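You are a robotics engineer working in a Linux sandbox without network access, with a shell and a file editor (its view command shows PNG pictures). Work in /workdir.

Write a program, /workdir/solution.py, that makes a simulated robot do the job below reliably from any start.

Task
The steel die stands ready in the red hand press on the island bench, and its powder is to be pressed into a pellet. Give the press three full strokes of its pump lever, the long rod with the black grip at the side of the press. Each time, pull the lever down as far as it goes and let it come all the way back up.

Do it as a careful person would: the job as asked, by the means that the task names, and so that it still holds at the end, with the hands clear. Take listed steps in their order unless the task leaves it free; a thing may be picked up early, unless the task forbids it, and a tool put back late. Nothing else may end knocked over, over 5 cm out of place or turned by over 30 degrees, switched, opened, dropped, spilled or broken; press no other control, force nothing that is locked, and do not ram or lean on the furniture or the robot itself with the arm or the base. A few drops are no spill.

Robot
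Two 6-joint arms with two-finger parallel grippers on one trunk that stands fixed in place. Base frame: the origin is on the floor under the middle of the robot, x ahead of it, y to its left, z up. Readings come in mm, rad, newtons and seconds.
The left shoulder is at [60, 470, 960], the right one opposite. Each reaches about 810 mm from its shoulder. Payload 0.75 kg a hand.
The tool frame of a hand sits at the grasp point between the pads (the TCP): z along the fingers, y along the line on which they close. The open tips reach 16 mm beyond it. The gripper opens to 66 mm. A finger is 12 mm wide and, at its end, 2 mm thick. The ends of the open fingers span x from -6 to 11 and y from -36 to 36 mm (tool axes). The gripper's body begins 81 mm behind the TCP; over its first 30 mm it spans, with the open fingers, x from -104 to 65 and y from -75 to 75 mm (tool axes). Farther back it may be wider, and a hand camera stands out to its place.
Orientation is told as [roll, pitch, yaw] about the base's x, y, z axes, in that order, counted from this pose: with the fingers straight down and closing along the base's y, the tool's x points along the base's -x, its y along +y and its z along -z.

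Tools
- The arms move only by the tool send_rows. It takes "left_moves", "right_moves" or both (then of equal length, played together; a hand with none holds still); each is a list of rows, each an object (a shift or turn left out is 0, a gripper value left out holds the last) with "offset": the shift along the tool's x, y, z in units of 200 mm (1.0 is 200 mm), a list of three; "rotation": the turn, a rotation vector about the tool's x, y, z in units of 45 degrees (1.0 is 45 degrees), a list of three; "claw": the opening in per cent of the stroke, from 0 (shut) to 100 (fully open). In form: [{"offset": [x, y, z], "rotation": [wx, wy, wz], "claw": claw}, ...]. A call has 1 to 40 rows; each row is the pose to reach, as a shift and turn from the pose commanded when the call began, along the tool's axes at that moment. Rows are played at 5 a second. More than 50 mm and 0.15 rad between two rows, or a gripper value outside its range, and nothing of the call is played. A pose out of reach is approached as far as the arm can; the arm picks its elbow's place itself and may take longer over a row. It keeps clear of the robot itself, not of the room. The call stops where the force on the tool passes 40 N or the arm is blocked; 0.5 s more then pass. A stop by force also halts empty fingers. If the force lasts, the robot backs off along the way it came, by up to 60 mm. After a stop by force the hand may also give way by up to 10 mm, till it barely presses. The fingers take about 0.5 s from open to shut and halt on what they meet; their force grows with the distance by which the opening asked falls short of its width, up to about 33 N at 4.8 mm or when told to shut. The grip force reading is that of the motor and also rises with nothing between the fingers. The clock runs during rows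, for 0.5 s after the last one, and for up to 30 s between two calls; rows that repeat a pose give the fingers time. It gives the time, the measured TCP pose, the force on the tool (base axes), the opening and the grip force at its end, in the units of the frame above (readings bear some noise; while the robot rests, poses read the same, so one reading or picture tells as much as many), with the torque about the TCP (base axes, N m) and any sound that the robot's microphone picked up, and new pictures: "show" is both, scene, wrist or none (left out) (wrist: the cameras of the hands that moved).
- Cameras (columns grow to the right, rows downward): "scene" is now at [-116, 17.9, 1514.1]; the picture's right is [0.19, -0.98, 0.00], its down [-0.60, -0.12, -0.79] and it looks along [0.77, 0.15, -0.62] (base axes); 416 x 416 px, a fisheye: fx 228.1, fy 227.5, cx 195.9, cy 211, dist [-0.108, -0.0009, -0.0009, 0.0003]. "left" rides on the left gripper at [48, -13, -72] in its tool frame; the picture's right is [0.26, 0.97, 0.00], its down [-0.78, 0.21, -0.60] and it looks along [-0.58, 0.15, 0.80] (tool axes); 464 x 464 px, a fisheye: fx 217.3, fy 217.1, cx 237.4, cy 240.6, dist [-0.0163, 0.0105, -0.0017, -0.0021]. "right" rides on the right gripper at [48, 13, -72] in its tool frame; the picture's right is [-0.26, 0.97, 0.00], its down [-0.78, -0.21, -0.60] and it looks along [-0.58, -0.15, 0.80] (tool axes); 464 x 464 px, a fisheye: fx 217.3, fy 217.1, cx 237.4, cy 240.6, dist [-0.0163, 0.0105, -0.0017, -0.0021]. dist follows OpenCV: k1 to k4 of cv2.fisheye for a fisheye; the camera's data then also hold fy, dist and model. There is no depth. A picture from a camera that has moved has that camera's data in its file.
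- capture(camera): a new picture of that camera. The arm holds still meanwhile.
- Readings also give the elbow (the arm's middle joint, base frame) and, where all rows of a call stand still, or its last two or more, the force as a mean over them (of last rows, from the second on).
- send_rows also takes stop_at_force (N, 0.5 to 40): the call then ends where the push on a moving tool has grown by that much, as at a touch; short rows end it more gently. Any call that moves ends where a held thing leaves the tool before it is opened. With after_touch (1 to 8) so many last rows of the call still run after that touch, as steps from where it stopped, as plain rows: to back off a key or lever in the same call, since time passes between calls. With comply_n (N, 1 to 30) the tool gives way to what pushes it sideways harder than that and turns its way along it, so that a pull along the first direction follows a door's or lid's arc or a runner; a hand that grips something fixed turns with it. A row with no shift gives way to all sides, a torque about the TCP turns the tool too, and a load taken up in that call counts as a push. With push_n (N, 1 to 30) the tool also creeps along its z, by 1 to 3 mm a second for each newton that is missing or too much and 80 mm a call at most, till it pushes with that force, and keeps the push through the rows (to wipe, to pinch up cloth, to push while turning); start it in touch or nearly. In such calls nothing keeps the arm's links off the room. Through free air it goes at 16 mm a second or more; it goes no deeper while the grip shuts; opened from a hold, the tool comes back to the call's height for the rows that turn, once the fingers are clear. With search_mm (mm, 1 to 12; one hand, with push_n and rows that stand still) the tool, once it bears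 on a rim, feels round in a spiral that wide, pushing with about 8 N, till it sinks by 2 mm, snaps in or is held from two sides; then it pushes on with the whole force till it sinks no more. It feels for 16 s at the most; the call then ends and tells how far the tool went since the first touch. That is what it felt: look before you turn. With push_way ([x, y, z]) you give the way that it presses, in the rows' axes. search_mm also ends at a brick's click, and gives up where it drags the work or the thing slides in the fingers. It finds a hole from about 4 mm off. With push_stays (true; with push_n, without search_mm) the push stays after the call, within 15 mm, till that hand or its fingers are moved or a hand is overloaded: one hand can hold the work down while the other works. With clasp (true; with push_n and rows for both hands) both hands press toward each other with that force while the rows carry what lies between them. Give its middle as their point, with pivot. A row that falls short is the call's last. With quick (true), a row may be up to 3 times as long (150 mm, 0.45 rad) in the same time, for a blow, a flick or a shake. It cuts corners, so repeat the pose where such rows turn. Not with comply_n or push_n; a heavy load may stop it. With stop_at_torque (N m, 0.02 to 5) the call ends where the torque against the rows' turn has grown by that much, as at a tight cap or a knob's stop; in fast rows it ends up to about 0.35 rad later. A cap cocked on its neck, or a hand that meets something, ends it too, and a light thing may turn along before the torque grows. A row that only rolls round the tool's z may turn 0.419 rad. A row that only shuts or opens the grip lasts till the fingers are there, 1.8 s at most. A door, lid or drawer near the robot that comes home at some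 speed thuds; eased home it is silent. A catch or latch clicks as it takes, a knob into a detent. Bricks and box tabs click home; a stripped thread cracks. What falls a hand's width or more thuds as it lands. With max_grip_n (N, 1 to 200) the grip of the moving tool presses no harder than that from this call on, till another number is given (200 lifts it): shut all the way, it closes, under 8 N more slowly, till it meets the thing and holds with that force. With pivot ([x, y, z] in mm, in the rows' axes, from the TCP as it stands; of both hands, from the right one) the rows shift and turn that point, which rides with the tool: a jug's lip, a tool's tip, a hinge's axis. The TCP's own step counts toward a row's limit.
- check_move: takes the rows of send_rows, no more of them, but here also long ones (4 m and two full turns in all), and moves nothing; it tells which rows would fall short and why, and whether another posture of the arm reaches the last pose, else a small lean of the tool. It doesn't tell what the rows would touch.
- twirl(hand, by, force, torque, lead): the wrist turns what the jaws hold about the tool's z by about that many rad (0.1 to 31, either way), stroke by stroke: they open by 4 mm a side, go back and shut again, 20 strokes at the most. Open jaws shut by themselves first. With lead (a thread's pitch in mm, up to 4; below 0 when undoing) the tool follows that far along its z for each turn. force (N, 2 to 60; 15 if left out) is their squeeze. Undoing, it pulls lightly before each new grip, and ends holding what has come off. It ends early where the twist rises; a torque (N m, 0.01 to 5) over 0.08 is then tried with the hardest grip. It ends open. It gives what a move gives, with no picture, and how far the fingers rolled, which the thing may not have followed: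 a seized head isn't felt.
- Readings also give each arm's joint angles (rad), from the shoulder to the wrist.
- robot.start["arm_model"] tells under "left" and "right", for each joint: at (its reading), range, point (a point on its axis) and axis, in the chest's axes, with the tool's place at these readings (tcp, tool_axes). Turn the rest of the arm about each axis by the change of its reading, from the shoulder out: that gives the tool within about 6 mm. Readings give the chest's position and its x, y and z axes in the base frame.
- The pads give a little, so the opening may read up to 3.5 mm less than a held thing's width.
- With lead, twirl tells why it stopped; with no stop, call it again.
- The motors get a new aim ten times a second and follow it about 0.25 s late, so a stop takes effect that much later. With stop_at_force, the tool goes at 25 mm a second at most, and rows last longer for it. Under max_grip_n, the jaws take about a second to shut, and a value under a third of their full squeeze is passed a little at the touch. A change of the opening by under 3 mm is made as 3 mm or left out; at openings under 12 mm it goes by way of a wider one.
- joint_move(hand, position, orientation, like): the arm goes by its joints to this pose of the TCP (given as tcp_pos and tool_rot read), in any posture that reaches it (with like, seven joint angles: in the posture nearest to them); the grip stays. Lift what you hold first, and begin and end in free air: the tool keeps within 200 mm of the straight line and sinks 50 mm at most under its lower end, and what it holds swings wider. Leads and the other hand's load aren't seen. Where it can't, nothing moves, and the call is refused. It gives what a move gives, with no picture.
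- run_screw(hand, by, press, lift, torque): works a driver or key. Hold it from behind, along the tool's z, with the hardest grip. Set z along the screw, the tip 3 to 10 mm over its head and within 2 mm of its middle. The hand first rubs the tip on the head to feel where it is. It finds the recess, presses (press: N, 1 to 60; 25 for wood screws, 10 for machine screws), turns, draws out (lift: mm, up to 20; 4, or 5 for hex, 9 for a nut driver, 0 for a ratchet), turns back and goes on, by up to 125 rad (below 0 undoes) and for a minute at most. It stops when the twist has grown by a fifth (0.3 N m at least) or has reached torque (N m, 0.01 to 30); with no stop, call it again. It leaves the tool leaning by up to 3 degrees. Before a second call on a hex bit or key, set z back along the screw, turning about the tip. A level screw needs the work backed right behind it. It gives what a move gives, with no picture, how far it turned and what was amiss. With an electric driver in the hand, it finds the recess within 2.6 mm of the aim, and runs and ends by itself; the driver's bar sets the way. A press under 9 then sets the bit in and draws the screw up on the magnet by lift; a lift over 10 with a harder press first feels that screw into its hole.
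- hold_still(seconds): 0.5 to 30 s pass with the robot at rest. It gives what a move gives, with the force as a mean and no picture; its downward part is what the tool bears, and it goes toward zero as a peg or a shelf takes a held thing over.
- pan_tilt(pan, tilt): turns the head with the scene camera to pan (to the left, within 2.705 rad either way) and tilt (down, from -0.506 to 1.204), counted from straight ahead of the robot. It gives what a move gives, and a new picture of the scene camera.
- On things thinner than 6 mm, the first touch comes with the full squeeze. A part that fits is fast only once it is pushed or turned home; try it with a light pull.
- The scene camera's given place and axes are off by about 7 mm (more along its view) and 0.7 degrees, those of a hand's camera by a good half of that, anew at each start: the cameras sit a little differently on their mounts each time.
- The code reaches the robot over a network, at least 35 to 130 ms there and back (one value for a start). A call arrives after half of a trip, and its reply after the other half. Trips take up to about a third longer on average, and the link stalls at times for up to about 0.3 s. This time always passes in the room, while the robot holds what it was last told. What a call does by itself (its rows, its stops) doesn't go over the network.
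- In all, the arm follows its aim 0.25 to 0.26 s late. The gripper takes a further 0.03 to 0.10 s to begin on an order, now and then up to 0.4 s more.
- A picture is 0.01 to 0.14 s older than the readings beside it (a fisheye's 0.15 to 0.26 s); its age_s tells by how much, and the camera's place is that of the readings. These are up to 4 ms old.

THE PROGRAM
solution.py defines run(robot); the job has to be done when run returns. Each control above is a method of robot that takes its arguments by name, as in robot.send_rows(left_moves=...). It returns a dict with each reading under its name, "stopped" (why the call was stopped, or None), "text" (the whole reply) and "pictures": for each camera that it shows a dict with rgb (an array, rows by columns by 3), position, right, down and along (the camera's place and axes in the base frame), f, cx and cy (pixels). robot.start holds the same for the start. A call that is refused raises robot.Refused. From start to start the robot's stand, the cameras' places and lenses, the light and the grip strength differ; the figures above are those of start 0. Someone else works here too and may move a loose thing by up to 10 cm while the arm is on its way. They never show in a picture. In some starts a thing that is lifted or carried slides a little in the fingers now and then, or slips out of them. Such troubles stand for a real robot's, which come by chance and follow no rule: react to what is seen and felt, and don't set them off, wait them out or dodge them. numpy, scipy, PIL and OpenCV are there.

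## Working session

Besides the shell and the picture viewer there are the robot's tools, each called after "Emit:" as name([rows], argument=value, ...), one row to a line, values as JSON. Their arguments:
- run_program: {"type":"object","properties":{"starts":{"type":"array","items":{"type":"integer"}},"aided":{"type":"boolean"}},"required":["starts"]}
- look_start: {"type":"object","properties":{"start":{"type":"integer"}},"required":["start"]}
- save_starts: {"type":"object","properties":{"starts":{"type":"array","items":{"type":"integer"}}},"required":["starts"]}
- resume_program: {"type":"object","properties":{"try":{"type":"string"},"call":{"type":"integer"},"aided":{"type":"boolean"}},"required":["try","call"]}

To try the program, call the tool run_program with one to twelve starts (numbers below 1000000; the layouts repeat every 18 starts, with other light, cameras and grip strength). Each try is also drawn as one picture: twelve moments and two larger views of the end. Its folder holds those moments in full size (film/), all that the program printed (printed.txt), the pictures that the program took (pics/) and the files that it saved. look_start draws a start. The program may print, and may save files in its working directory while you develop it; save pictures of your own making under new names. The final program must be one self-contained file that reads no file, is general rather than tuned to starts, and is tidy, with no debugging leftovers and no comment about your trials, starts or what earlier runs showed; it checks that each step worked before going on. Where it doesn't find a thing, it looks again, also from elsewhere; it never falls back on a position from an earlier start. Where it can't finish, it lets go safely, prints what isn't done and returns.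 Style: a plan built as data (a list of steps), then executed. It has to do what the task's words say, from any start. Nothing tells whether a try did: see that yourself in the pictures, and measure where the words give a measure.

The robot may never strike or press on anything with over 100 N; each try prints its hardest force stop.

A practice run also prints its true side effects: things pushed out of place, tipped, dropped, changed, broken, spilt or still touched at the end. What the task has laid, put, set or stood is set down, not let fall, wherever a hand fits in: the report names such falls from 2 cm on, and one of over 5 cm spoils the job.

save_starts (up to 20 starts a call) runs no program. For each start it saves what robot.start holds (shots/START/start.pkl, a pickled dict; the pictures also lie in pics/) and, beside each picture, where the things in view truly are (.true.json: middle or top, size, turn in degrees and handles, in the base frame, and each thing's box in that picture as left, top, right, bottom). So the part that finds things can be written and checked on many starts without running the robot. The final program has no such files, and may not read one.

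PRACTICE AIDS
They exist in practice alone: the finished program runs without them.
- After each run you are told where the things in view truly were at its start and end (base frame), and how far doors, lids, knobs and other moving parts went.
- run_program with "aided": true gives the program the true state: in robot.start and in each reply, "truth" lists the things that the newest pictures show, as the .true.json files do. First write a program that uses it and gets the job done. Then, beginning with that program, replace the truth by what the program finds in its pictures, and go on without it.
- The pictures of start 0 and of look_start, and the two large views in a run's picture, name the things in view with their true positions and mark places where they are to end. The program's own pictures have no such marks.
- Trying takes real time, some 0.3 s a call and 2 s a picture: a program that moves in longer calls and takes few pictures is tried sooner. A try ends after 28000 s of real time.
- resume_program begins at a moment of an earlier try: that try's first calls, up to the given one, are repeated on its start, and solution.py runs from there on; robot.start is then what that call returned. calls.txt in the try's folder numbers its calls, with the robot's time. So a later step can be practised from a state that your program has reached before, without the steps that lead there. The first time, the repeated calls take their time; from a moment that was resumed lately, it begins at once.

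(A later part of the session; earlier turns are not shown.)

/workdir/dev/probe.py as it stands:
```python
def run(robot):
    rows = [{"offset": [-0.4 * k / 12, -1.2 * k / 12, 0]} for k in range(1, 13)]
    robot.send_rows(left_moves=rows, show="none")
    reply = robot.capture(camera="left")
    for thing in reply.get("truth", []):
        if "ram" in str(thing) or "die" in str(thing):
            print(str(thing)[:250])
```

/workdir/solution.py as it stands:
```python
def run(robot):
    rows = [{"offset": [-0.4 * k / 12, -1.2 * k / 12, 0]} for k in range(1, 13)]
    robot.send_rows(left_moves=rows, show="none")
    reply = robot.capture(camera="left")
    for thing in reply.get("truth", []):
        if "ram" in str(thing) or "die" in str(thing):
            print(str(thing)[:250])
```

Emit:
resume_program(try="016_start5008", call=148, aided=true)

```text
start 5008: the program ran to its end; ended at 182 s after 2 calls; force stops 0; side effects: none; picture: runs/018_start5008/film.png
truly, at the start (base frame, mm): pellet press pump handle middle [569.0, 20.0, 1182.0], turned to -0.0 degrees (shut 0.0, open 30.0); ball mill time dial middle [500.0, -450.0, 984.0], turned to -0.0 degrees (shut 0.0, open 100.0); ball mill start button middle [508.0, -512.0, 986.0], slid to -0.0 (shut 0.0, open 3.0); polished weld mount middle [410.0, 440.0, 909.0], turned -90.0 degrees; powder vial middle [410.0, -580.0, 930.0], turned -90.0 degrees; micro spatula middle [410.0, -424.0, 901.0], turned -84.0 degrees; hardness tester start button middle [510.0, 535.0, 978.0], slid to -0.0 (shut 0.0, open 3.0); indenter middle [620.0, 620.0, 1198.0], slid to 0.0 (shut 0.0, open 62.0); mill hood middle [662.0, -340.0, 1103.0], turned to -0.0 degrees (shut 0.0, open 80.0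); hardness tester load dial middle [690.0, 535.0, 1290.0], turned to 0.0 degrees (shut 0.0, open 120.0); milling jar middle [410.0, -120.0, 929.0], turned -90.0 degrees
truly, at the end (base frame, mm): pellet press pump handle middle [569.0, 20.0, 1182.0], turned to -0.0 degrees (shut 0.0, open 30.0); ball mill time dial middle [500.0, -450.0, 984.0], turned to -0.0 degrees (shut 0.0, open 100.0); ball mill start button middle [508.0, -512.0, 986.0], slid to -0.0 (shut 0.0, open 3.0); powder vial middle [410.0, -580.0, 930.0], turned -90.0 degrees; stirring rod middle [390.0, 100.0, 903.0], turned -88.0 degrees; pellet press release valve middle [506.0, 88.0, 945.0], turned to -0.0 degrees (shut 0.0, open 90.0); micro spatula middle [410.0, -424.0, 901.0], turned -84.0 degrees; pellet die middle [650.0, 160.0, 1062.0], turned 90.0 degrees; pellet press ram middle [650.0, 160.0, 1022.0], slid to 6.1 (shut 0.0, open 12.0); polished weld mount middle [410.0, 440.0, 909.0], turned -90.0 degrees; ball mill power switch middle [506.0, -240.0, 987.0], turned to -7.0 degrees (shut -7.0, open 7.0); mill hood middle [662.0, -340.0, 1103.0], turned to -0.0 degrees (shut 0.0, open 80.0); milling jar middle [410.0, -120.0, 929.0], turned -90.0 degrees
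truly, parts that move: pellet press pump handle turns from 0 (shut) to 30 (open) degrees: -0 at the start, -0 to 30 on the way, -0 at the end; ball mill time dial turns from 0 (shut) to 100 (open) degrees: -0 at the start, -0 to -0 on the way, -0 at the end; ball mill start button slides from 0 (shut) to 3 (open) mm: -0 at the start, -0 to -0 on the way, -0 at the end; hardness tester start button slides from 0 (shut) to 3 (open) mm: -0 at the start, -0 to -0 on the way, -0 at the end; indenter slides from 0 (shut) to 62 (open) mm: 0 at the start, 0 to 0 on the way, 0 at the end; mill hood turns from 0 (shut) to 80 (open) degrees: -0 at the start, -0 to -0 on the way, -0 at the end; hardness tester load dial turns from 0 (shut) to 120 (open) degrees: 0 at the start, 0 to 0 on the way, 0 at the end; pellet press release valve turns from 0 (shut) to 90 (open) degrees: -0 at the start, -0 to -0 on the way, -0 at the end
{'name': 'pellet die', 'centre': [650.0, 160.0, 1062.0], 'size': [54.0, 54.0, 70.0], 'yaw': 90.0, 'tilt': 0, 'foot_top_z': [1027.0, 1097.0]}
{'name': 'pellet press ram', 'centre': [650.0, 160.0, 1022.0], 'moves': 'slides', 'axis': [0.0, 0.0, 1.0], 'now': 6.1, 'shut_open': [0.0, 12.0]}
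```

Emit:
resume_program(try="016_start5011", call=143, aided=true)

```text
start 5011: the program ran to its end; ended at 188 s after 2 calls; force stops 0; side effects: none; picture: runs/019_start5011/film.png
truly, at the start (base frame, mm): pellet press pump handle middle [569.0, 20.0, 1182.0], turned to -0.0 degrees (shut 0.0, open 30.0); ball mill time dial middle [500.0, -450.0, 984.0], turned to -0.0 degrees (shut 0.0, open 100.0); ball mill start button middle [508.0, -512.0, 986.0], slid to -0.0 (shut 0.0, open 3.0); polished weld mount middle [410.0, 440.0, 909.0], turned -90.0 degrees; powder vial middle [410.0, -580.0, 930.0], turned -90.0 degrees; micro spatula middle [410.0, -424.0, 901.0], turned -84.0 degrees; hardness tester start button middle [510.0, 535.0, 978.0], slid to -0.0 (shut 0.0, open 3.0); ball mill power switch middle [506.0, -240.0, 987.0], turned to -7.0 degrees (shut -7.0, open 7.0); indenter middle [620.0, 620.0, 1198.0], slid to 0.0 (shut 0.0, open 62.0); mill hood middle [662.0, -340.0, 1103.0], turned to -0.0 degrees (shut 0.0, open 80.0); hardness tester load dial middle [690.0, 535.0, 1290.0], turned to 0.0 degrees (shut 0.0, open 120.0); milling jar middle [410.0, -120.0, 929.0], turned -90.0 degrees
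truly, at the end (base frame, mm): pellet press pump handle middle [569.0, 20.0, 1182.0], turned to -0.0 degrees (shut 0.0, open 30.0); ball mill time dial middle [500.0, -450.0, 984.0], turned to -0.0 degrees (shut 0.0, open 100.0); ball mill start button middle [508.0, -512.0, 986.0], slid to -0.0 (shut 0.0, open 3.0); powder vial middle [410.0, -580.0, 930.0], turned -90.0 degrees; pellet press release valve middle [506.0, 88.0, 945.0], turned to -0.0 degrees (shut 0.0, open 90.0); stirring rod middle [390.0, 100.0, 903.0], turned -88.0 degrees; micro spatula middle [410.0, -424.0, 901.0], turned -84.0 degrees; pellet die middle [650.0, 160.0, 1062.0], turned 90.0 degrees; pellet press ram middle [650.0, 160.0, 1022.0], slid to 6.1 (shut 0.0, open 12.0); polished weld mount middle [410.0, 440.0, 909.0], turned -90.0 degrees; ball mill power switch middle [506.0, -240.0, 987.0], turned to -7.0 degrees (shut -7.0, open 7.0); hardness tester start button middle [510.0, 535.0, 978.0], slid to -0.0 (shut 0.0, open 3.0); mill hood middle [662.0, -340.0, 1103.0], turned to -0.0 degrees (shut 0.0, open 80.0); milling jar middle [410.0, -120.0, 929.0], turned -90.0 degrees
truly, parts that move: pellet press pump handle turns from 0 (shut) to 30 (open) degrees: -0 at the start, -0 to 30 on the way, -0 at the end; ball mill time dial turns from 0 (shut) to 100 (open) degrees: -0 at the start, -0 to -0 on the way, -0 at the end; ball mill start button slides from 0 (shut) to 3 (open) mm: -0 at the start, -0 to -0 on the way, -0 at the end; hardness tester start button slides from 0 (shut) to 3 (open) mm: -0 at the start, -0 to -0 on the way, -0 at the end; ball mill power switch turns from -7 (shut) to 7 (open) degrees: -7 at the start, -7 to -7 on the way, -7 at the end; indenter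 slides from 0 (shut) to 62 (open) mm: 0 at the start, 0 to 0 on the way, 0 at the end; mill hood turns from 0 (shut) to 80 (open) degrees: -0 at the start, -0 to -0 on the way, -0 at the end; hardness tester load dial turns from 0 (shut) to 120 (open) degrees: 0 at the start, 0 to 0 on the way, 0 at the end
{'name': 'pellet die', 'centre': [650.0, 160.0, 1062.0], 'size': [54.0, 54.0, 70.0], 'yaw': 90.0, 'tilt': 0, 'foot_top_z': [1027.0, 1097.0]}
{'name': 'pellet press ram', 'centre': [650.0, 160.0, 1022.0], 'moves': 'slides', 'axis': [0.0, 0.0, 1.0], 'now': 6.1, 'shut_open': [0.0, 12.0]}
```

Emit:
resume_program(try="016_start5014", call=147, aided=true)

```text
start 5014: the program ran to its end; ended at 189 s after 2 calls; force stops 1, the hardest at 47 N; side effects: none; picture: runs/020_start5014/film.png
truly, at the start (base frame, mm): pellet press pump handle middle [569.0, 20.0, 1182.0], turned to -0.0 degrees (shut 0.0, open 30.0); ball mill time dial middle [500.0, -450.0, 984.0], turned to -0.0 degrees (shut 0.0, open 100.0); polished weld mount middle [410.0, 440.0, 909.0], turned -90.0 degrees; ball mill start button middle [508.0, -512.0, 986.0], slid to -0.0 (shut 0.0, open 3.0); powder vial middle [410.0, -580.0, 930.0], turned -90.0 degrees; hardness tester start button middle [510.0, 535.0, 978.0], slid to -0.0 (shut 0.0, open 3.0); micro spatula middle [410.0, -424.0, 901.0], turned -84.0 degrees; ball mill power switch middle [506.0, -240.0, 987.0], turned to -7.0 degrees (shut -7.0, open 7.0); indenter middle [620.0, 620.0, 1198.0], slid to 0.0 (shut 0.0, open 62.0); hardness tester power switch middle [507.0, 708.0, 979.0], turned to -7.0 degrees (shut -7.0, open 7.0); mill hood middle [662.0, -340.0, 1103.0], turned to -0.0 degrees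 (shut 0.0, open 80.0); hardness tester load dial middle [690.0, 535.0, 1290.0], turned to -0.0 degrees (shut 0.0, open 120.0); milling jar middle [410.0, -120.0, 929.0], turned -90.0 degrees
truly, at the end (base frame, mm): pellet press pump handle middle [569.0, 20.0, 1182.0], turned to -0.0 degrees (shut 0.0, open 30.0); ball mill time dial middle [500.0, -450.0, 984.0], turned to -0.0 degrees (shut 0.0, open 100.0); ball mill start button middle [508.0, -512.0, 986.0], slid to -0.0 (shut 0.0, open 3.0); powder vial middle [410.0, -580.0, 930.0], turned -90.0 degrees; pellet press release valve middle [506.0, 88.0, 945.0], turned to -0.0 degrees (shut 0.0, open 90.0); stirring rod middle [390.0, 100.0, 903.0], turned -88.0 degrees; micro spatula middle [410.0, -424.0, 901.0], turned -84.0 degrees; pellet die middle [650.0, 160.0, 1062.0], turned 90.0 degrees; pellet press ram middle [650.0, 160.0, 1022.0], slid to 6.1 (shut 0.0, open 12.0); polished weld mount middle [410.0, 440.0, 909.0], turned -90.0 degrees; ball mill power switch middle [506.0, -240.0, 987.0], turned to -7.0 degrees (shut -7.0, open 7.0); mill hood middle [662.0, -340.0, 1103.0], turned to -0.0 degrees (shut 0.0, open 80.0); milling jar middle [410.0, -120.0, 929.0], turned -90.0 degrees
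truly, parts that move: pellet press pump handle turns from 0 (shut) to 30 (open) degrees: -0 at the start, -0 to 30 on the way, -0 at the end; ball mill time dial turns from 0 (shut) to 100 (open) degrees: -0 at the start, -0 to -0 on the way, -0 at the end; ball mill start button slides from 0 (shut) to 3 (open) mm: -0 at the start, -0 to -0 on the way, -0 at the end; hardness tester start button slides from 0 (shut) to 3 (open) mm: -0 at the start, -0 to -0 on the way, -0 at the end; ball mill power switch turns from -7 (shut) to 7 (open) degrees: -7 at the start, -7 to -7 on the way, -7 at the end; indenter slides from 0 (shut) to 62 (open) mm: 0 at the start, 0 to 0 on the way, 0 at the end; hardness tester power switch turns from -7 (shut) to 7 (open) degrees: -7 at the start, -7 to -7 on the way, -7 at the end; mill hood turns from 0 (shut) to 80 (open) degrees: -0 at the start, -0 to -0 on the way, -0 at the end
{'name': 'pellet die', 'centre': [650.0, 160.0, 1062.0], 'size': [54.0, 54.0, 70.0], 'yaw': 90.0, 'tilt': 0, 'foot_top_z': [1027.0, 1097.0]}
{'name': 'pellet press ram', 'centre': [650.0, 160.0, 1022.0], 'moves': 'slides', 'axis': [0.0, 0.0, 1.0], 'now': 6.1, 'shut_open': [0.0, 12.0]}
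```

```bash
cd /workdir && cp dev/main.py solution.py && cmp solution.py runs/016_start5004/solution.py && echo "restored: identical to the version of the 12 unaided tries"
```

```text
restored: identical to the version of the 12 unaided tries
```

Emit:
run_program(starts=[5016,5017,5018,5019,5020,5021])

```text
start 5016: the program ran to its end; ended at 159 s after 135 calls; force stops 0; side effects: none; picture: runs/021_start5016/film.png
truly, at the start (base frame, mm): pellet press pump handle middle [569.0, 20.0, 1182.0], turned to -0.0 degrees (shut 0.0, open 30.0); ball mill time dial middle [500.0, -450.0, 984.0], turned to -0.0 degrees (shut 0.0, open 100.0); ball mill start button middle [508.0, -512.0, 986.0], slid to -0.0 (shut 0.0, open 3.0); polished weld mount middle [410.0, 440.0, 909.0], turned -90.0 degrees; powder vial middle [410.0, -580.0, 930.0], turned -90.0 degrees; hardness tester start button middle [510.0, 535.0, 978.0], slid to -0.0 (shut 0.0, open 3.0); micro spatula middle [410.0, -424.0, 901.0], turned -84.0 degrees; indenter middle [620.0, 620.0, 1198.0], slid to 0.0 (shut 0.0, open 62.0); ball mill power switch middle [506.0, -240.0, 987.0], turned to -7.0 degrees (shut -7.0, open 7.0); mill hood middle [662.0, -340.0, 1103.0], turned to -0.0 degrees (shut 0.0, open 80.0); hardness tester load dial middle [690.0, 535.0, 1290.0], turned to -0.0 degrees (shut 0.0, open 120.0); milling jar middle [410.0, -120.0, 929.0], turned -90.0 degrees
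truly, at the end (base frame, mm): pellet press pump handle middle [569.0, 20.0, 1182.0], turned to -0.0 degrees (shut 0.0, open 30.0); ball mill time dial middle [500.0, -450.0, 984.0], turned to -0.0 degrees (shut 0.0, open 100.0); ball mill start button middle [508.0, -512.0, 986.0], slid to -0.0 (shut 0.0, open 3.0); powder vial middle [410.0, -580.0, 930.0], turned -90.0 degrees; micro spatula middle [410.0, -424.0, 901.0], turned -84.0 degrees; ball mill power switch middle [506.0, -240.0, 987.0], turned to -7.0 degrees (shut -7.0, open 7.0); mill hood middle [662.0, -340.0, 1103.0], turned to -0.0 degrees (shut 0.0, open 80.0); hardness tester load dial middle [690.0, 535.0, 1290.0], turned to -0.0 degrees (shut 0.0, open 120.0); milling jar middle [410.0, -120.0, 929.0], turned -90.0 degrees
truly, parts that move: pellet press pump handle turns from 0 (shut) to 30 (open) degrees: -0 at the start, -0 to 30 on the way, -0 at the end; ball mill time dial turns from 0 (shut) to 100 (open) degrees: -0 at the start, -0 to -0 on the way, -0 at the end; ball mill start button slides from 0 (shut) to 3 (open) mm: -0 at the start, -0 to -0 on the way, -0 at the end; hardness tester start button slides from 0 (shut) to 3 (open) mm: -0 at the start, -0 to -0 on the way, -0 at the end; indenter slides from 0 (shut) to 62 (open) mm: 0 at the start, 0 to 0 on the way, 0 at the end; ball mill power switch turns from -7 (shut) to 7 (open) degrees: -7 at the start, -7 to -7 on the way, -7 at the end; mill hood turns from 0 (shut) to 80 (open) degrees: -0 at the start, -0 to -0 on the way, -0 at the end; hardness tester load dial turns from 0 (shut) to 120 (open) degrees: -0 at the start, -0 to -0 on the way, -0 at the end
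The lever has had 3 full strokes and is up again.

start 5017: the program ran to its end; ended at 172 s after 138 calls; force stops 0; side effects: none; picture: runs/021_start5017/film.png
truly, at the start (base frame, mm): pellet press pump handle middle [619.0, 20.0, 1182.0], turned to -0.0 degrees (shut 0.0, open 30.0); polished weld mount middle [460.0, 440.0, 909.0], turned -90.0 degrees; powder vial middle [460.0, -580.0, 930.0], turned -90.0 degrees; ball mill time dial middle [550.0, -450.0, 984.0], turned to 0.0 degrees (shut 0.0, open 100.0); micro spatula middle [460.0, -424.0, 901.0], turned -84.0 degrees; ball mill start button middle [558.0, -512.0, 986.0], slid to -0.0 (shut 0.0, open 3.0); hardness tester start button middle [560.0, 535.0, 978.0], slid to -0.0 (shut 0.0, open 3.0); ball mill power switch middle [556.0, -240.0, 987.0], turned to -7.0 degrees (shut -7.0, open 7.0); indenter middle [670.0, 620.0, 1198.0], slid to 0.0 (shut 0.0, open 62.0); mill hood middle [712.0, -340.0, 1103.0], turned to -0.0 degrees (shut 0.0, open 80.0); milling jar middle [460.0, -120.0, 929.0], turned -90.0 degrees
truly, at the end (base frame, mm): pellet press pump handle middle [619.0, 20.0, 1182.0], turned to -0.0 degrees (shut 0.0, open 30.0); polished weld mount middle [460.0, 440.0, 909.0], turned -90.0 degrees; powder vial middle [460.0, -580.0, 930.0], turned -90.0 degrees; ball mill time dial middle [550.0, -450.0, 984.0], turned to 0.0 degrees (shut 0.0, open 100.0); micro spatula middle [460.0, -424.0, 901.0], turned -84.0 degrees; ball mill start button middle [558.0, -512.0, 986.0], slid to -0.0 (shut 0.0, open 3.0); ball mill power switch middle [556.0, -240.0, 987.0], turned to -7.0 degrees (shut -7.0, open 7.0); mill hood middle [712.0, -340.0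, 1103.0], turned to -0.0 degrees (shut 0.0, open 80.0); milling jar middle [460.0, -120.0, 929.0], turned -90.0 degrees
truly, parts that move: pellet press pump handle turns from 0 (shut) to 30 (open) degrees: -0 at the start, -0 to 30 on the way, -0 at the end; ball mill time dial turns from 0 (shut) to 100 (open) degrees: 0 at the start, 0 to 0 on the way, 0 at the end; ball mill start button slides from 0 (shut) to 3 (open) mm: -0 at the start, -0 to -0 on the way, -0 at the end; hardness tester start button slides from 0 (shut) to 3 (open) mm: -0 at the start, -0 to -0 on the way, -0 at the end; ball mill power switch turns from -7 (shut) to 7 (open) degrees: -7 at the start, -7 to -7 on the way, -7 at the end; indenter slides from 0 (shut) to 62 (open) mm: 0 at the start, 0 to 0 on the way, 0 at the end; mill hood turns from 0 (shut) to 80 (open) degrees: -0 at the start, -0 to -0 on the way, -0 at the end; pellet press release valve turns from 0 (shut) to 90 (open) degrees: -0 at the start, -0 to -0 on the way, -0 at the end
The lever has had 3 full strokes and is up again.

start 5018: the program ran to its end; ended at 178 s after 144 calls; force stops 0; side effects: none; picture: runs/021_start5018/film.png
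truly, at the start (base frame, mm): pellet press pump handle middle [569.0, 20.0, 1182.0], turned to -0.0 degrees (shut 0.0, open 30.0); ball mill time dial middle [500.0, -450.0, 984.0], turned to -0.0 degrees (shut 0.0, open 100.0); ball mill start button middle [508.0, -512.0, 986.0], slid to -0.0 (shut 0.0, open 3.0); polished weld mount middle [410.0, 440.0, 909.0], turned -90.0 degrees; powder vial middle [410.0, -580.0, 930.0], turned -90.0 degrees; hardness tester start button middle [510.0, 535.0, 978.0], slid to -0.0 (shut 0.0, open 3.0); micro spatula middle [410.0, -424.0, 901.0], turned -84.0 degrees; indenter middle [620.0, 620.0, 1198.0], slid to 0.0 (shut 0.0, open 62.0); hardness tester power switch middle [507.0, 708.0, 979.0], turned to -7.0 degrees (shut -7.0, open 7.0); mill hood middle [662.0, -340.0, 1103.0], turned to -0.0 degrees (shut 0.0, open 80.0); hardness tester load dial middle [690.0, 535.0, 1290.0], turned to 0.0 degrees (shut 0.0, open 120.0); milling jar middle [410.0, -120.0, 929.0], turned -90.0 degrees
truly, at the end (base frame, mm): pellet press pump handle middle [569.0, 20.0, 1182.0], turned to -0.0 degrees (shut 0.0, open 30.0); ball mill time dial middle [500.0, -450.0, 984.0], turned to -0.0 degrees (shut 0.0, open 100.0); polished weld mount middle [410.0, 440.0, 909.0], turned -90.0 degrees; ball mill start button middle [508.0, -512.0, 986.0], slid to -0.0 (shut 0.0, open 3.0); powder vial middle [410.0, -580.0, 930.0], turned -90.0 degrees; micro spatula middle [410.0, -424.0, 901.0], turned -84.0 degrees; ball mill power switch middle [506.0, -240.0, 987.0], turned to -7.0 degrees (shut -7.0, open 7.0); hardness tester power switch middle [507.0, 708.0, 979.0], turned to -7.0 degrees (shut -7.0, open 7.0); mill hood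 middle [662.0, -340.0, 1103.0], turned to -0.0 degrees (shut 0.0, open 80.0); hardness tester load dial middle [690.0, 535.0, 1290.0], turned to 0.0 degrees (shut 0.0, open 120.0); milling jar middle [410.0, -120.0, 929.0], turned -90.0 degrees
truly, parts that move: pellet press pump handle turns from 0 (shut) to 30 (open) degrees: -0 at the start, -0 to 30 on the way, -0 at the end; ball mill time dial turns from 0 (shut) to 100 (open) degrees: -0 at the start, -0 to -0 on the way, -0 at the end; ball mill start button slides from 0 (shut) to 3 (open) mm: -0 at the start, -0 to -0 on the way, -0 at the end; hardness tester start button slides from 0 (shut) to 3 (open) mm: -0 at the start, -0 to -0 on the way, -0 at the end; indenter slides from 0 (shut) to 62 (open) mm: 0 at the start, 0 to 0 on the way, 0 at the end; hardness tester power switch turns from -7 (shut) to 7 (open) degrees: -7 at the start, -7 to -7 on the way, -7 at the end; mill hood turns from 0 (shut) to 80 (open) degrees: -0 at the start, -0 to -0 on the way, -0 at the end; hardness tester load dial turns from 0 (shut) to 120 (open) degrees: 0 at the start, 0 to 0 on the way, 0 at the end
The lever has had 3 full strokes and is up again.

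start 5019: the program ran to its end; ended at 177 s after 149 calls; force stops 0; side effects: none; picture: runs/021_start5019/film.png
truly, at the start (base frame, mm): pellet press pump handle middle [619.0, 20.0, 1182.0], turned to -0.0 degrees (shut 0.0, open 30.0); polished weld mount middle [460.0, 440.0, 909.0], turned -90.0 degrees; powder vial middle [460.0, -580.0, 930.0], turned -90.0 degrees; ball mill time dial middle [550.0, -450.0, 984.0], turned to -0.0 degrees (shut 0.0, open 100.0); micro spatula middle [460.0, -424.0, 901.0], turned -84.0 degrees; ball mill start button middle [558.0, -512.0, 986.0], slid to -0.0 (shut 0.0, open 3.0); hardness tester start button middle [560.0, 535.0, 978.0], slid to -0.0 (shut 0.0, open 3.0); indenter middle [670.0, 620.0, 1198.0], slid to 0.0 (shut 0.0, open 62.0); mill hood middle [712.0, -340.0, 1103.0], turned to -0.0 degrees (shut 0.0, open 80.0); milling jar middle [460.0, -120.0, 929.0], turned -90.0 degrees
truly, at the end (base frame, mm): pellet press pump handle middle [619.0, 20.0, 1182.0], turned to -0.0 degrees (shut 0.0, open 30.0); polished weld mount middle [460.0, 440.0, 909.0], turned -90.0 degrees; powder vial middle [460.0, -580.0, 930.0], turned -90.0 degrees; ball mill time dial middle [550.0, -450.0, 984.0], turned to -0.0 degrees (shut 0.0, open 100.0); micro spatula middle [460.0, -424.0, 901.0], turned -84.0 degrees; ball mill start button middle [558.0, -512.0, 986.0], slid to -0.0 (shut 0.0, open 3.0); ball mill power switch middle [556.0, -240.0, 987.0], turned to -7.0 degrees (shut -7.0, open 7.0); mill hood middle [712.0, -340.0, 1103.0], turned to -0.0 degrees (shut 0.0, open 80.0); milling jar middle [460.0, -120.0, 929.0], turned -90.0 degrees
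truly, parts that move: pellet press pump handle turns from 0 (shut) to 30 (open) degrees: -0 at the start, -0 to 30 on the way, -0 at the end; ball mill time dial turns from 0 (shut) to 100 (open) degrees: -0 at the start, -0 to -0 on the way, -0 at the end; ball mill start button slides from 0 (shut) to 3 (open) mm: -0 at the start, -0 to -0 on the way, -0 at the end; hardness tester start button slides from 0 (shut) to 3 (open) mm: -0 at the start, -0 to -0 on the way, -0 at the end; indenter slides from 0 (shut) to 62 (open) mm: 0 at the start, 0 to 0 on the way, 0 at the end; mill hood turns from 0 (shut) to 80 (open) degrees: -0 at the start, -0 to -0 on the way, -0 at the end; pellet press ram slides from 0 (shut) to 12 (open) mm: -0 at the start, -0 to 6.1 on the way, 6.1 at the end; ball mill power switch turns from -7 (shut) to 7 (open) degrees: -7 at the start, -7 to -7 on the way, -7 at the end
The lever has had 3 full strokes and is up again.

start 5020: the program ran to its end; ended at 198 s after 171 calls; force stops 3, the hardest at 48 N; side effects: none; picture: runs/021_start5020/film.png
truly, at the start (base frame, mm): pellet press pump handle middle [569.0, 20.0, 1182.0], turned to -0.0 degrees (shut 0.0, open 30.0); ball mill time dial middle [500.0, -450.0, 984.0], turned to -0.0 degrees (shut 0.0, open 100.0); ball mill start button middle [508.0, -512.0, 986.0], slid to -0.0 (shut 0.0, open 3.0); polished weld mount middle [410.0, 440.0, 909.0], turned -90.0 degrees; powder vial middle [410.0, -580.0, 930.0], turned -90.0 degrees; micro spatula middle [410.0, -424.0, 901.0], turned -84.0 degrees; hardness tester start button middle [510.0, 535.0, 978.0], slid to -0.0 (shut 0.0, open 3.0); indenter middle [620.0, 620.0, 1198.0], slid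 to 0.0 (shut 0.0, open 62.0); hardness tester power switch middle [507.0, 708.0, 979.0], turned to -7.0 degrees (shut -7.0, open 7.0); mill hood middle [662.0, -340.0, 1103.0], turned to -0.0 degrees (shut 0.0, open 80.0); hardness tester load dial middle [690.0, 535.0, 1290.0], turned to 0.0 degrees (shut 0.0, open 120.0); milling jar middle [410.0, -120.0, 929.0], turned -90.0 degrees
truly, at the end (base frame, mm): pellet press pump handle middle [569.0, 20.0, 1182.0], turned to -0.0 degrees (shut 0.0, open 30.0); ball mill time dial middle [500.0, -450.0, 984.0], turned to -0.0 degrees (shut 0.0, open 100.0); polished weld mount middle [410.0, 440.0, 909.0], turned -90.0 degrees; ball mill start button middle [508.0, -512.0, 986.0], slid to -0.0 (shut 0.0, open 3.0); powder vial middle [410.0, -580.0, 930.0], turned -90.0 degrees; hardness tester start button middle [510.0, 535.0, 978.0], slid to -0.0 (shut 0.0, open 3.0); micro spatula middle [410.0, -424.0, 901.0], turned -84.0 degrees; indenter middle [620.0, 620.0, 1198.0], slid to 0.0 (shut 0.0, open 62.0); hardness tester power switch middle [507.0, 708.0, 979.0], turned to -7.0 degrees (shut -7.0, open 7.0); mill hood middle [662.0, -340.0, 1103.0], turned to -0.0 degrees (shut 0.0, open 80.0); hardness tester load dial middle [690.0, 535.0, 1290.0], turned to 0.0 degrees (shut 0.0, open 120.0); milling jar middle [410.0, -120.0, 929.0], turned -90.0 degrees
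truly, parts that move: pellet press pump handle turns from 0 (shut) to 30 (open) degrees: -0 at the start, -0 to 30 on the way, -0 at the end; ball mill time dial turns from 0 (shut) to 100 (open) degrees: -0 at the start, -0 to -0 on the way, -0 at the end; ball mill start button slides from 0 (shut) to 3 (open) mm: -0 at the start, -0 to -0 on the way, -0 at the end; hardness tester start button slides from 0 (shut) to 3 (open) mm: -0 at the start, -0 to -0 on the way, -0 at the end; indenter slides from 0 (shut) to 62 (open) mm: 0 at the start, 0 to 0 on the way, 0 at the end; hardness tester power switch turns from -7 (shut) to 7 (open) degrees: -7 at the start, -7 to -7 on the way, -7 at the end; mill hood turns from 0 (shut) to 80 (open) degrees: -0 at the start, -0 to -0 on the way, -0 at the end; hardness tester load dial turns from 0 (shut) to 120 (open) degrees: 0 at the start, 0 to 0 on the way, 0 at the end
The lever has had 3 full strokes and is up again.

start 5021: the program ran to its end; ended at 162 s after 135 calls; force stops 0; side effects: none; picture: runs/021_start5021/film.png
truly, at the start (base frame, mm): pellet press pump handle middle [619.0, 20.0, 1182.0], turned to -0.0 degrees (shut 0.0, open 30.0); polished weld mount middle [460.0, 440.0, 909.0], turned -90.0 degrees; powder vial middle [460.0, -580.0, 930.0], turned -90.0 degrees; ball mill time dial middle [550.0, -450.0, 984.0], turned to -0.0 degrees (shut 0.0, open 100.0); micro spatula middle [460.0, -424.0, 901.0], turned -84.0 degrees; ball mill start button middle [558.0, -512.0, 986.0], slid to -0.0 (shut 0.0, open 3.0); hardness tester start button middle [560.0, 535.0, 978.0], slid to -0.0 (shut 0.0, open 3.0); indenter middle [670.0, 620.0, 1198.0], slid to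 0.0 (shut 0.0, open 62.0); mill hood middle [712.0, -340.0, 1103.0], turned to -0.0 degrees (shut 0.0, open 80.0); milling jar middle [460.0, -120.0, 929.0], turned -90.0 degrees
truly, at the end (base frame, mm): pellet press pump handle middle [619.0, 20.0, 1182.0], turned to -0.0 degrees (shut 0.0, open 30.0); polished weld mount middle [460.0, 440.0, 909.0], turned -90.0 degrees; powder vial middle [460.0, -580.0, 930.0], turned -90.0 degrees; ball mill time dial middle [550.0, -450.0, 984.0], turned to -0.0 degrees (shut 0.0, open 100.0); micro spatula middle [460.0, -424.0, 901.0], turned -84.0 degrees; ball mill start button middle [558.0, -512.0, 986.0], slid to -0.0 (shut 0.0, open 3.0); ball mill power switch middle [556.0, -240.0, 987.0], turned to -7.0 degrees (shut -7.0, open 7.0); mill hood middle [712.0, -340.0, 1103.0], turned to -0.0 degrees (shut 0.0, open 80.0); milling jar middle [460.0, -120.0, 929.0], turned -90.0 degrees
truly, parts that move: pellet press pump handle turns from 0 (shut) to 30 (open) degrees: -0 at the start, -0 to 30 on the way, -0 at the end; ball mill time dial turns from 0 (shut) to 100 (open) degrees: -0 at the start, -0 to -0 on the way, -0 at the end; ball mill start button slides from 0 (shut) to 3 (open) mm: -0 at the start, -0 to -0 on the way, -0 at the end; hardness tester start button slides from 0 (shut) to 3 (open) mm: -0 at the start, -0 to -0 on the way, -0 at the end; indenter slides from 0 (shut) to 62 (open) mm: 0 at the start, 0 to 0 on the way, 0 at the end; mill hood turns from 0 (shut) to 80 (open) degrees: -0 at the start, -0 to -0 on the way, -0 at the end; pellet press release valve turns from 0 (shut) to 90 (open) degrees: -0 at the start, -0 to -0 on the way, -0 at the end; pellet press ram slides from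 0 (shut) to 12 (open) mm: -0 at the start, -0 to 6.1 on the way, 6.1 at the end
The lever has had 3 full strokes and is up again.
```

```bash
cd /workdir && cp dev/probe.py solution.py; for s in 5016 5017 5018 5020; do tail -n 1 runs/021_start$s/calls.txt; done; awk '{printf "%s:%s:%s ", $1, $2, substr($4,1,4); if (NF>4) printf "[%s] ", $0}' runs/021_start5020/calls.txt
```

```text
135 158.5 s joint_move
138 172.4 s joint_move
144 177.5 s joint_move
171 198.3 s joint_move
1:4.0:join 2:6.3:send 3:6.3:capt 4:7.8:send 5:9.0:send 6:10.1:send 7:11.3:send 8:12.4:send 9:13.6:send 10:13.8:capt 11:15.2:send 12:16.3:send 13:17.7:send 14:17.7:capt 15:19.0:send 16:20.2:send 17:21.4:send 18:21.4:capt 19:22.8:send 20:23.9:send 21:24.0:capt 22:25.8:send 23:26.8:send 24:27.7:send 25:28.7:send 26:30.0:send 27:31.4:send 28:32.7:send 29:34.1:send 30:35.5:send 31:36.8:send 32:38.2:send 33:39.3:send 34:40.3:send 35:41.2:send 36:42.2:send 37:43.2:send 38:44.1:send 39:45.1:send 40:46.0:send 41:47.1:send 42:48.0:send 43:49.0:send 44:50.0:send 45:51.0:send 46:52.0:send 47:52.9:send 48:53.9:send 49:54.8:send 50:55.8:send 51:56.8:send 52:57.7:send 53:59.1:send 54:60.4:send 55:61.9:send 56:63.2:send 57:64.6:send 58:66.0:send 59:67.3:send 60:68.7:send 61:70.0:send 62:71.0:send 63:72.0:send 64:73.3:send 65:73.4:capt 66:76.6:send 67:76.6:capt 68:78.5:send 69:79.4:send 70:80.4:send 71:81.8:send 72:83.1:send 73:84.5:send 74:85.8:send 75:87.2:send 76:88.5:send 77:89.9:send 78:90.9:send 79:92.0:send 80:93.0:send 81:93.9:send 82:94.9:send 83:95.8:send 84:96.8:send 85:97.8:send 86:98.7:send 87:99.7:send 88:100.6:send 89:101.8:send 90:102.7:send 91:103.7:send 92:104.6:send 93:105.6:send 94:106.5:send 95:107.5:send 96:108.5:send 97:109.4:send 98:110.8:send 99:112.1:send 100:113.5:send 101:114.8:send 102:116.2:send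 103:117.6:send 104:118.9:send 105:120.3:send 106:121.6:send 107:122.6:send 108:123.5:send 109:124.6:send 110:126.0:send 111:126.0:capt 112:129.0:send 113:130.0:send 114:130.0:capt 115:131.7:send 116:132.6:send 117:133.6:send 118:134.9:send 119:136.3:send 120:137.7:send 121:139.0:send 122:140.4:send 123:141.7:send 124:143.1:send 125:144.2:send 126:145.2:send 127:146.3:send 128:147.2:send 129:148.2:send 130:149.2:send 131:150.1:send 132:151.1:send 133:152.0:send 134:153.0:send 135:153.9:send 136:155.1:send 137:156.0:send 138:157.0:send 139:157.9:send 140:158.9:send 141:159.9:send 142:160.8:send 143:161.8:send 144:162.7:send 145:163.7:send 146:165.1:send 147:166.4:send 148:167.8:send 149:169.1:send 150:170.5:send 151:171.8:send 152:173.2:send 153:174.6:send 154:175.9:send 155:176.9:send 156:177.8:send 157:179.2:send 158:179.2:capt 159:180.7:send 160:181.8:send 161:183.2:send 162:184.1:send 163:185.3:send 164:186.4:send 165:187.6:send 166:188.8:send 167:189.9:send 168:191.1:send 169:192.0:send 170:194.8:send 171:198.3:join 
```

Emit:
resume_program(try="021_start5016", call=135, aided=true)

```text
start 5016: the program ran to its end; ended at 162 s after 2 calls; force stops 0; side effects: none; picture: runs/022_start5016/film.png
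truly, at the start (base frame, mm): pellet press pump handle middle [569.0, 20.0, 1182.0], turned to -0.0 degrees (shut 0.0, open 30.0); ball mill time dial middle [500.0, -450.0, 984.0], turned to -0.0 degrees (shut 0.0, open 100.0); ball mill start button middle [508.0, -512.0, 986.0], slid to -0.0 (shut 0.0, open 3.0); polished weld mount middle [410.0, 440.0, 909.0], turned -90.0 degrees; powder vial middle [410.0, -580.0, 930.0], turned -90.0 degrees; hardness tester start button middle [510.0, 535.0, 978.0], slid to -0.0 (shut 0.0, open 3.0); micro spatula middle [410.0, -424.0, 901.0], turned -84.0 degrees; indenter middle [620.0, 620.0, 1198.0], slid to 0.0 (shut 0.0, open 62.0); ball mill power switch middle [506.0, -240.0, 987.0], turned to -7.0 degrees (shut -7.0, open 7.0); mill hood middle [662.0, -340.0, 1103.0], turned to -0.0 degrees (shut 0.0, open 80.0); hardness tester load dial middle [690.0, 535.0, 1290.0], turned to -0.0 degrees (shut 0.0, open 120.0); milling jar middle [410.0, -120.0, 929.0], turned -90.0 degrees
truly, at the end (base frame, mm): pellet press pump handle middle [569.0, 20.0, 1182.0], turned to -0.0 degrees (shut 0.0, open 30.0); ball mill time dial middle [500.0, -450.0, 984.0], turned to -0.0 degrees (shut 0.0, open 100.0); ball mill start button middle [508.0, -512.0, 986.0], slid to -0.0 (shut 0.0, open 3.0); powder vial middle [410.0, -580.0, 930.0], turned -90.0 degrees; pellet press release valve middle [506.0, 88.0, 945.0], turned to -0.0 degrees (shut 0.0, open 90.0); stirring rod middle [390.0, 100.0, 903.0], turned -88.0 degrees; micro spatula middle [410.0, -424.0, 901.0], turned -84.0 degrees; pellet die middle [650.0, 160.0, 1062.0], turned 90.0 degrees; pellet press ram middle [650.0, 160.0, 1022.0], slid to 6.1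 (shut 0.0, open 12.0); polished weld mount middle [410.0, 440.0, 909.0], turned -90.0 degrees; ball mill power switch middle [506.0, -240.0, 987.0], turned to -7.0 degrees (shut -7.0, open 7.0); mill hood middle [662.0, -340.0, 1103.0], turned to -0.0 degrees (shut 0.0, open 80.0); milling jar middle [410.0, -120.0, 929.0], turned -90.0 degrees
truly, parts that move: pellet press pump handle turns from 0 (shut) to 30 (open) degrees: -0 at the start, -0 to 30 on the way, -0 at the end; ball mill time dial turns from 0 (shut) to 100 (open) degrees: -0 at the start, -0 to -0 on the way, -0 at the end; ball mill start button slides from 0 (shut) to 3 (open) mm: -0 at the start, -0 to -0 on the way, -0 at the end; hardness tester start button slides from 0 (shut) to 3 (open) mm: -0 at the start, -0 to -0 on the way, -0 at the end; indenter slides from 0 (shut) to 62 (open) mm: 0 at the start, 0 to 0 on the way, 0 at the end; ball mill power switch turns from -7 (shut) to 7 (open) degrees: -7 at the start, -7 to -7 on the way, -7 at the end; mill hood turns from 0 (shut) to 80 (open) degrees: -0 at the start, -0 to -0 on the way, -0 at the end; hardness tester load dial turns from 0 (shut) to 120 (open) degrees: -0 at the start, -0 to -0 on the way, -0 at the end
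{'name': 'pellet die', 'centre': [650.0, 160.0, 1062.0], 'size': [54.0, 54.0, 70.0], 'yaw': 90.0, 'tilt': 0, 'foot_top_z': [1027.0, 1097.0]}
{'name': 'pellet press ram', 'centre': [650.0, 160.0, 1022.0], 'moves': 'slides', 'axis': [0.0, 0.0, 1.0], 'now': 6.1, 'shut_open': [0.0, 12.0]}
```

Emit:
resume_program(try="021_start5017", call=138, aided=true)

```text
start 5017: the program ran to its end; ended at 176 s after 2 calls; force stops 0; side effects: none; picture: runs/023_start5017/film.png
truly, at the start (base frame, mm): pellet press pump handle middle [619.0, 20.0, 1182.0], turned to -0.0 degrees (shut 0.0, open 30.0); polished weld mount middle [460.0, 440.0, 909.0], turned -90.0 degrees; powder vial middle [460.0, -580.0, 930.0], turned -90.0 degrees; ball mill time dial middle [550.0, -450.0, 984.0], turned to 0.0 degrees (shut 0.0, open 100.0); micro spatula middle [460.0, -424.0, 901.0], turned -84.0 degrees; ball mill start button middle [558.0, -512.0, 986.0], slid to -0.0 (shut 0.0, open 3.0); hardness tester start button middle [560.0, 535.0, 978.0], slid to -0.0 (shut 0.0, open 3.0); ball mill power switch middle [556.0, -240.0, 987.0], turned to -7.0 degrees (shut -7.0, open 7.0); indenter middle [670.0, 620.0, 1198.0], slid to 0.0 (shut 0.0, open 62.0); mill hood middle [712.0, -340.0, 1103.0], turned to -0.0 degrees (shut 0.0, open 80.0); milling jar middle [460.0, -120.0, 929.0], turned -90.0 degrees
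truly, at the end (base frame, mm): pellet press pump handle middle [619.0, 20.0, 1182.0], turned to -0.0 degrees (shut 0.0, open 30.0); stirring rod middle [440.0, 100.0, 903.0], turned -88.0 degrees; powder vial middle [460.0, -580.0, 930.0], turned -90.0 degrees; pellet press release valve middle [556.0, 88.0, 945.0], turned to -0.0 degrees (shut 0.0, open 90.0); ball mill time dial middle [550.0, -450.0, 984.0], turned to 0.0 degrees (shut 0.0, open 100.0); micro spatula middle [460.0, -424.0, 901.0], turned -84.0 degrees; ball mill start button middle [558.0, -512.0, 986.0], slid to -0.0 (shut 0.0, open 3.0); polished weld mount middle [460.0, 440.0, 909.0], turned -90.0 degrees; pellet die middle [700.0, 160.0, 1062.0], turned 90.0 degrees; pellet press ram middle [700.0, 160.0, 1022.0], slid to 6.1 (shut 0.0, open 12.0); ball mill power switch middle [556.0, -240.0, 987.0], turned to -7.0 degrees (shut -7.0, open 7.0); milling jar middle [460.0, -120.0, 929.0], turned -90.0 degrees; mill hood middle [712.0, -340.0, 1103.0], turned to -0.0 degrees (shut 0.0, open 80.0)
truly, parts that move: pellet press pump handle turns from 0 (shut) to 30 (open) degrees: -0 at the start, -0 to 30 on the way, -0 at the end; ball mill time dial turns from 0 (shut) to 100 (open) degrees: 0 at the start, 0 to 0 on the way, 0 at the end; ball mill start button slides from 0 (shut) to 3 (open) mm: -0 at the start, -0 to -0 on the way, -0 at the end; hardness tester start button slides from 0 (shut) to 3 (open) mm: -0 at the start, -0 to -0 on the way, -0 at the end; ball mill power switch turns from -7 (shut) to 7 (open) degrees: -7 at the start, -7 to -7 on the way, -7 at the end; indenter slides from 0 (shut) to 62 (open) mm: 0 at the start, 0 to 0 on the way, 0 at the end; mill hood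 turns from 0 (shut) to 80 (open) degrees: -0 at the start, -0 to -0 on the way, -0 at the end; pellet press release valve turns from 0 (shut) to 90 (open) degrees: -0 at the start, -0 to -0 on the way, -0 at the end
{'name': 'pellet die', 'centre': [700.0, 160.0, 1062.0], 'size': [54.0, 54.0, 70.0], 'yaw': 90.0, 'tilt': 0, 'foot_top_z': [1027.0, 1097.0]}
{'name': 'pellet press ram', 'centre': [700.0, 160.0, 1022.0], 'moves': 'slides', 'axis': [0.0, 0.0, 1.0], 'now': 6.1, 'shut_open': [0.0, 12.0]}
```

Emit:
resume_program(try="021_start5018", call=144, aided=true)

```text
start 5018: the program ran to its end; ended at 181 s after 2 calls; force stops 0; side effects: none; picture: runs/024_start5018/film.png
truly, at the start (base frame, mm): pellet press pump handle middle [569.0, 20.0, 1182.0], turned to -0.0 degrees (shut 0.0, open 30.0); ball mill time dial middle [500.0, -450.0, 984.0], turned to -0.0 degrees (shut 0.0, open 100.0); ball mill start button middle [508.0, -512.0, 986.0], slid to -0.0 (shut 0.0, open 3.0); polished weld mount middle [410.0, 440.0, 909.0], turned -90.0 degrees; powder vial middle [410.0, -580.0, 930.0], turned -90.0 degrees; hardness tester start button middle [510.0, 535.0, 978.0], slid to -0.0 (shut 0.0, open 3.0); micro spatula middle [410.0, -424.0, 901.0], turned -84.0 degrees; indenter middle [620.0, 620.0, 1198.0], slid to 0.0 (shut 0.0, open 62.0); hardness tester power switch middle [507.0, 708.0, 979.0], turned to -7.0 degrees (shut -7.0, open 7.0); mill hood middle [662.0, -340.0, 1103.0], turned to -0.0 degrees (shut 0.0, open 80.0); hardness tester load dial middle [690.0, 535.0, 1290.0], turned to 0.0 degrees (shut 0.0, open 120.0); milling jar middle [410.0, -120.0, 929.0], turned -90.0 degrees
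truly, at the end (base frame, mm): pellet press pump handle middle [569.0, 20.0, 1182.0], turned to -0.0 degrees (shut 0.0, open 30.0); ball mill time dial middle [500.0, -450.0, 984.0], turned to -0.0 degrees (shut 0.0, open 100.0); ball mill start button middle [508.0, -512.0, 986.0], slid to -0.0 (shut 0.0, open 3.0); powder vial middle [410.0, -580.0, 930.0], turned -90.0 degrees; pellet press release valve middle [506.0, 88.0, 945.0], turned to -0.0 degrees (shut 0.0, open 90.0); stirring rod middle [390.0, 100.0, 903.0], turned -88.0 degrees; micro spatula middle [410.0, -424.0, 901.0], turned -84.0 degrees; pellet die middle [650.0, 160.0, 1062.0], turned 90.0 degrees; pellet press ram middle [650.0, 160.0, 1022.0], slid to 6.1 (shut 0.0, open 12.0); polished weld mount middle [410.0, 440.0, 909.0], turned -90.0 degrees; mill hood middle [662.0, -340.0, 1103.0], turned to -0.0 degrees (shut 0.0, open 80.0); milling jar middle [410.0, -120.0, 929.0], turned -90.0 degrees
truly, parts that move: pellet press pump handle turns from 0 (shut) to 30 (open) degrees: -0 at the start, -0 to 30 on the way, -0 at the end; ball mill time dial turns from 0 (shut) to 100 (open) degrees: -0 at the start, -0 to -0 on the way, -0 at the end; ball mill start button slides from 0 (shut) to 3 (open) mm: -0 at the start, -0 to -0 on the way, -0 at the end; hardness tester start button slides from 0 (shut) to 3 (open) mm: -0 at the start, -0 to -0 on the way, -0 at the end; indenter slides from 0 (shut) to 62 (open) mm: 0 at the start, 0 to 0 on the way, 0 at the end; hardness tester power switch turns from -7 (shut) to 7 (open) degrees: -7 at the start, -7 to -7 on the way, -7 at the end; mill hood turns from 0 (shut) to 80 (open) degrees: -0 at the start, -0 to -0 on the way, -0 at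 the end; hardness tester load dial turns from 0 (shut) to 120 (open) degrees: 0 at the start, 0 to 0 on the way, 0 at the end
{'name': 'pellet die', 'centre': [650.0, 160.0, 1062.0], 'size': [54.0, 54.0, 70.0], 'yaw': 90.0, 'tilt': 0, 'foot_top_z': [1027.0, 1097.0]}
{'name': 'pellet press ram', 'centre': [650.0, 160.0, 1022.0], 'moves': 'slides', 'axis': [0.0, 0.0, 1.0], 'now': 6.1, 'shut_open': [0.0, 12.0]}
```

Emit:
resume_program(try="021_start5020", call=171, aided=true)

```text
start 5020: the program ran to its end; ended at 201 s after 2 calls; force stops 3, the hardest at 48 N; side effects: none; picture: runs/025_start5020/film.png
truly, at the start (base frame, mm): pellet press pump handle middle [569.0, 20.0, 1182.0], turned to -0.0 degrees (shut 0.0, open 30.0); ball mill time dial middle [500.0, -450.0, 984.0], turned to -0.0 degrees (shut 0.0, open 100.0); ball mill start button middle [508.0, -512.0, 986.0], slid to -0.0 (shut 0.0, open 3.0); polished weld mount middle [410.0, 440.0, 909.0], turned -90.0 degrees; powder vial middle [410.0, -580.0, 930.0], turned -90.0 degrees; micro spatula middle [410.0, -424.0, 901.0], turned -84.0 degrees; hardness tester start button middle [510.0, 535.0, 978.0], slid to -0.0 (shut 0.0, open 3.0); indenter middle [620.0, 620.0, 1198.0], slid to 0.0 (shut 0.0, open 62.0); hardness tester power switch middle [507.0, 708.0, 979.0], turned to -7.0 degrees (shut -7.0, open 7.0); mill hood middle [662.0, -340.0, 1103.0], turned to -0.0 degrees (shut 0.0, open 80.0); hardness tester load dial middle [690.0, 535.0, 1290.0], turned to 0.0 degrees (shut 0.0, open 120.0); milling jar middle [410.0, -120.0, 929.0], turned -90.0 degrees
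truly, at the end (base frame, mm): pellet press pump handle middle [569.0, 20.0, 1182.0], turned to -0.0 degrees (shut 0.0, open 30.0); ball mill time dial middle [500.0, -450.0, 984.0], turned to -0.0 degrees (shut 0.0, open 100.0); ball mill start button middle [508.0, -512.0, 986.0], slid to -0.0 (shut 0.0, open 3.0); powder vial middle [410.0, -580.0, 930.0], turned -90.0 degrees; pellet press release valve middle [506.0, 88.0, 945.0], turned to -0.0 degrees (shut 0.0, open 90.0); stirring rod middle [390.0, 100.0, 903.0], turned -88.0 degrees; micro spatula middle [410.0, -424.0, 901.0], turned -84.0 degrees; pellet die middle [650.0, 160.0, 1062.0], turned 90.0 degrees; pellet press ram middle [650.0, 160.0, 1022.0], slid to 6.1 (shut 0.0, open 12.0); polished weld mount middle [410.0, 440.0, 909.0], turned -90.0 degrees; hardness tester start button middle [510.0, 535.0, 978.0], slid to -0.0 (shut 0.0, open 3.0); mill hood middle [662.0, -340.0, 1103.0], turned to -0.0 degrees (shut 0.0, open 80.0); milling jar middle [410.0, -120.0, 929.0], turned -90.0 degrees
truly, parts that move: pellet press pump handle turns from 0 (shut) to 30 (open) degrees: -0 at the start, -0 to 30 on the way, -0 at the end; ball mill time dial turns from 0 (shut) to 100 (open) degrees: -0 at the start, -0 to -0 on the way, -0 at the end; ball mill start button slides from 0 (shut) to 3 (open) mm: -0 at the start, -0 to -0 on the way, -0 at the end; hardness tester start button slides from 0 (shut) to 3 (open) mm: -0 at the start, -0 to -0 on the way, -0 at the end; indenter slides from 0 (shut) to 62 (open) mm: 0 at the start, 0 to 0 on the way, 0 at the end; hardness tester power switch turns from -7 (shut) to 7 (open) degrees: -7 at the start, -7 to -7 on the way, -7 at the end; mill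 hood turns from 0 (shut) to 80 (open) degrees: -0 at the start, -0 to -0 on the way, -0 at the end; hardness tester load dial turns from 0 (shut) to 120 (open) degrees: 0 at the start, 0 to 0 on the way, 0 at the end
{'name': 'pellet die', 'centre': [650.0, 160.0, 1062.0], 'size': [54.0, 54.0, 70.0], 'yaw': 90.0, 'tilt': 0, 'foot_top_z': [1027.0, 1097.0]}
{'name': 'pellet press ram', 'centre': [650.0, 160.0, 1022.0], 'moves': 'slides', 'axis': [0.0, 0.0, 1.0], 'now': 6.1, 'shut_open': [0.0, 12.0]}
```

```bash
cd /workdir && cp dev/main.py solution.py && cmp solution.py runs/021_start5020/solution.py && echo restored
```

```text
restored
```

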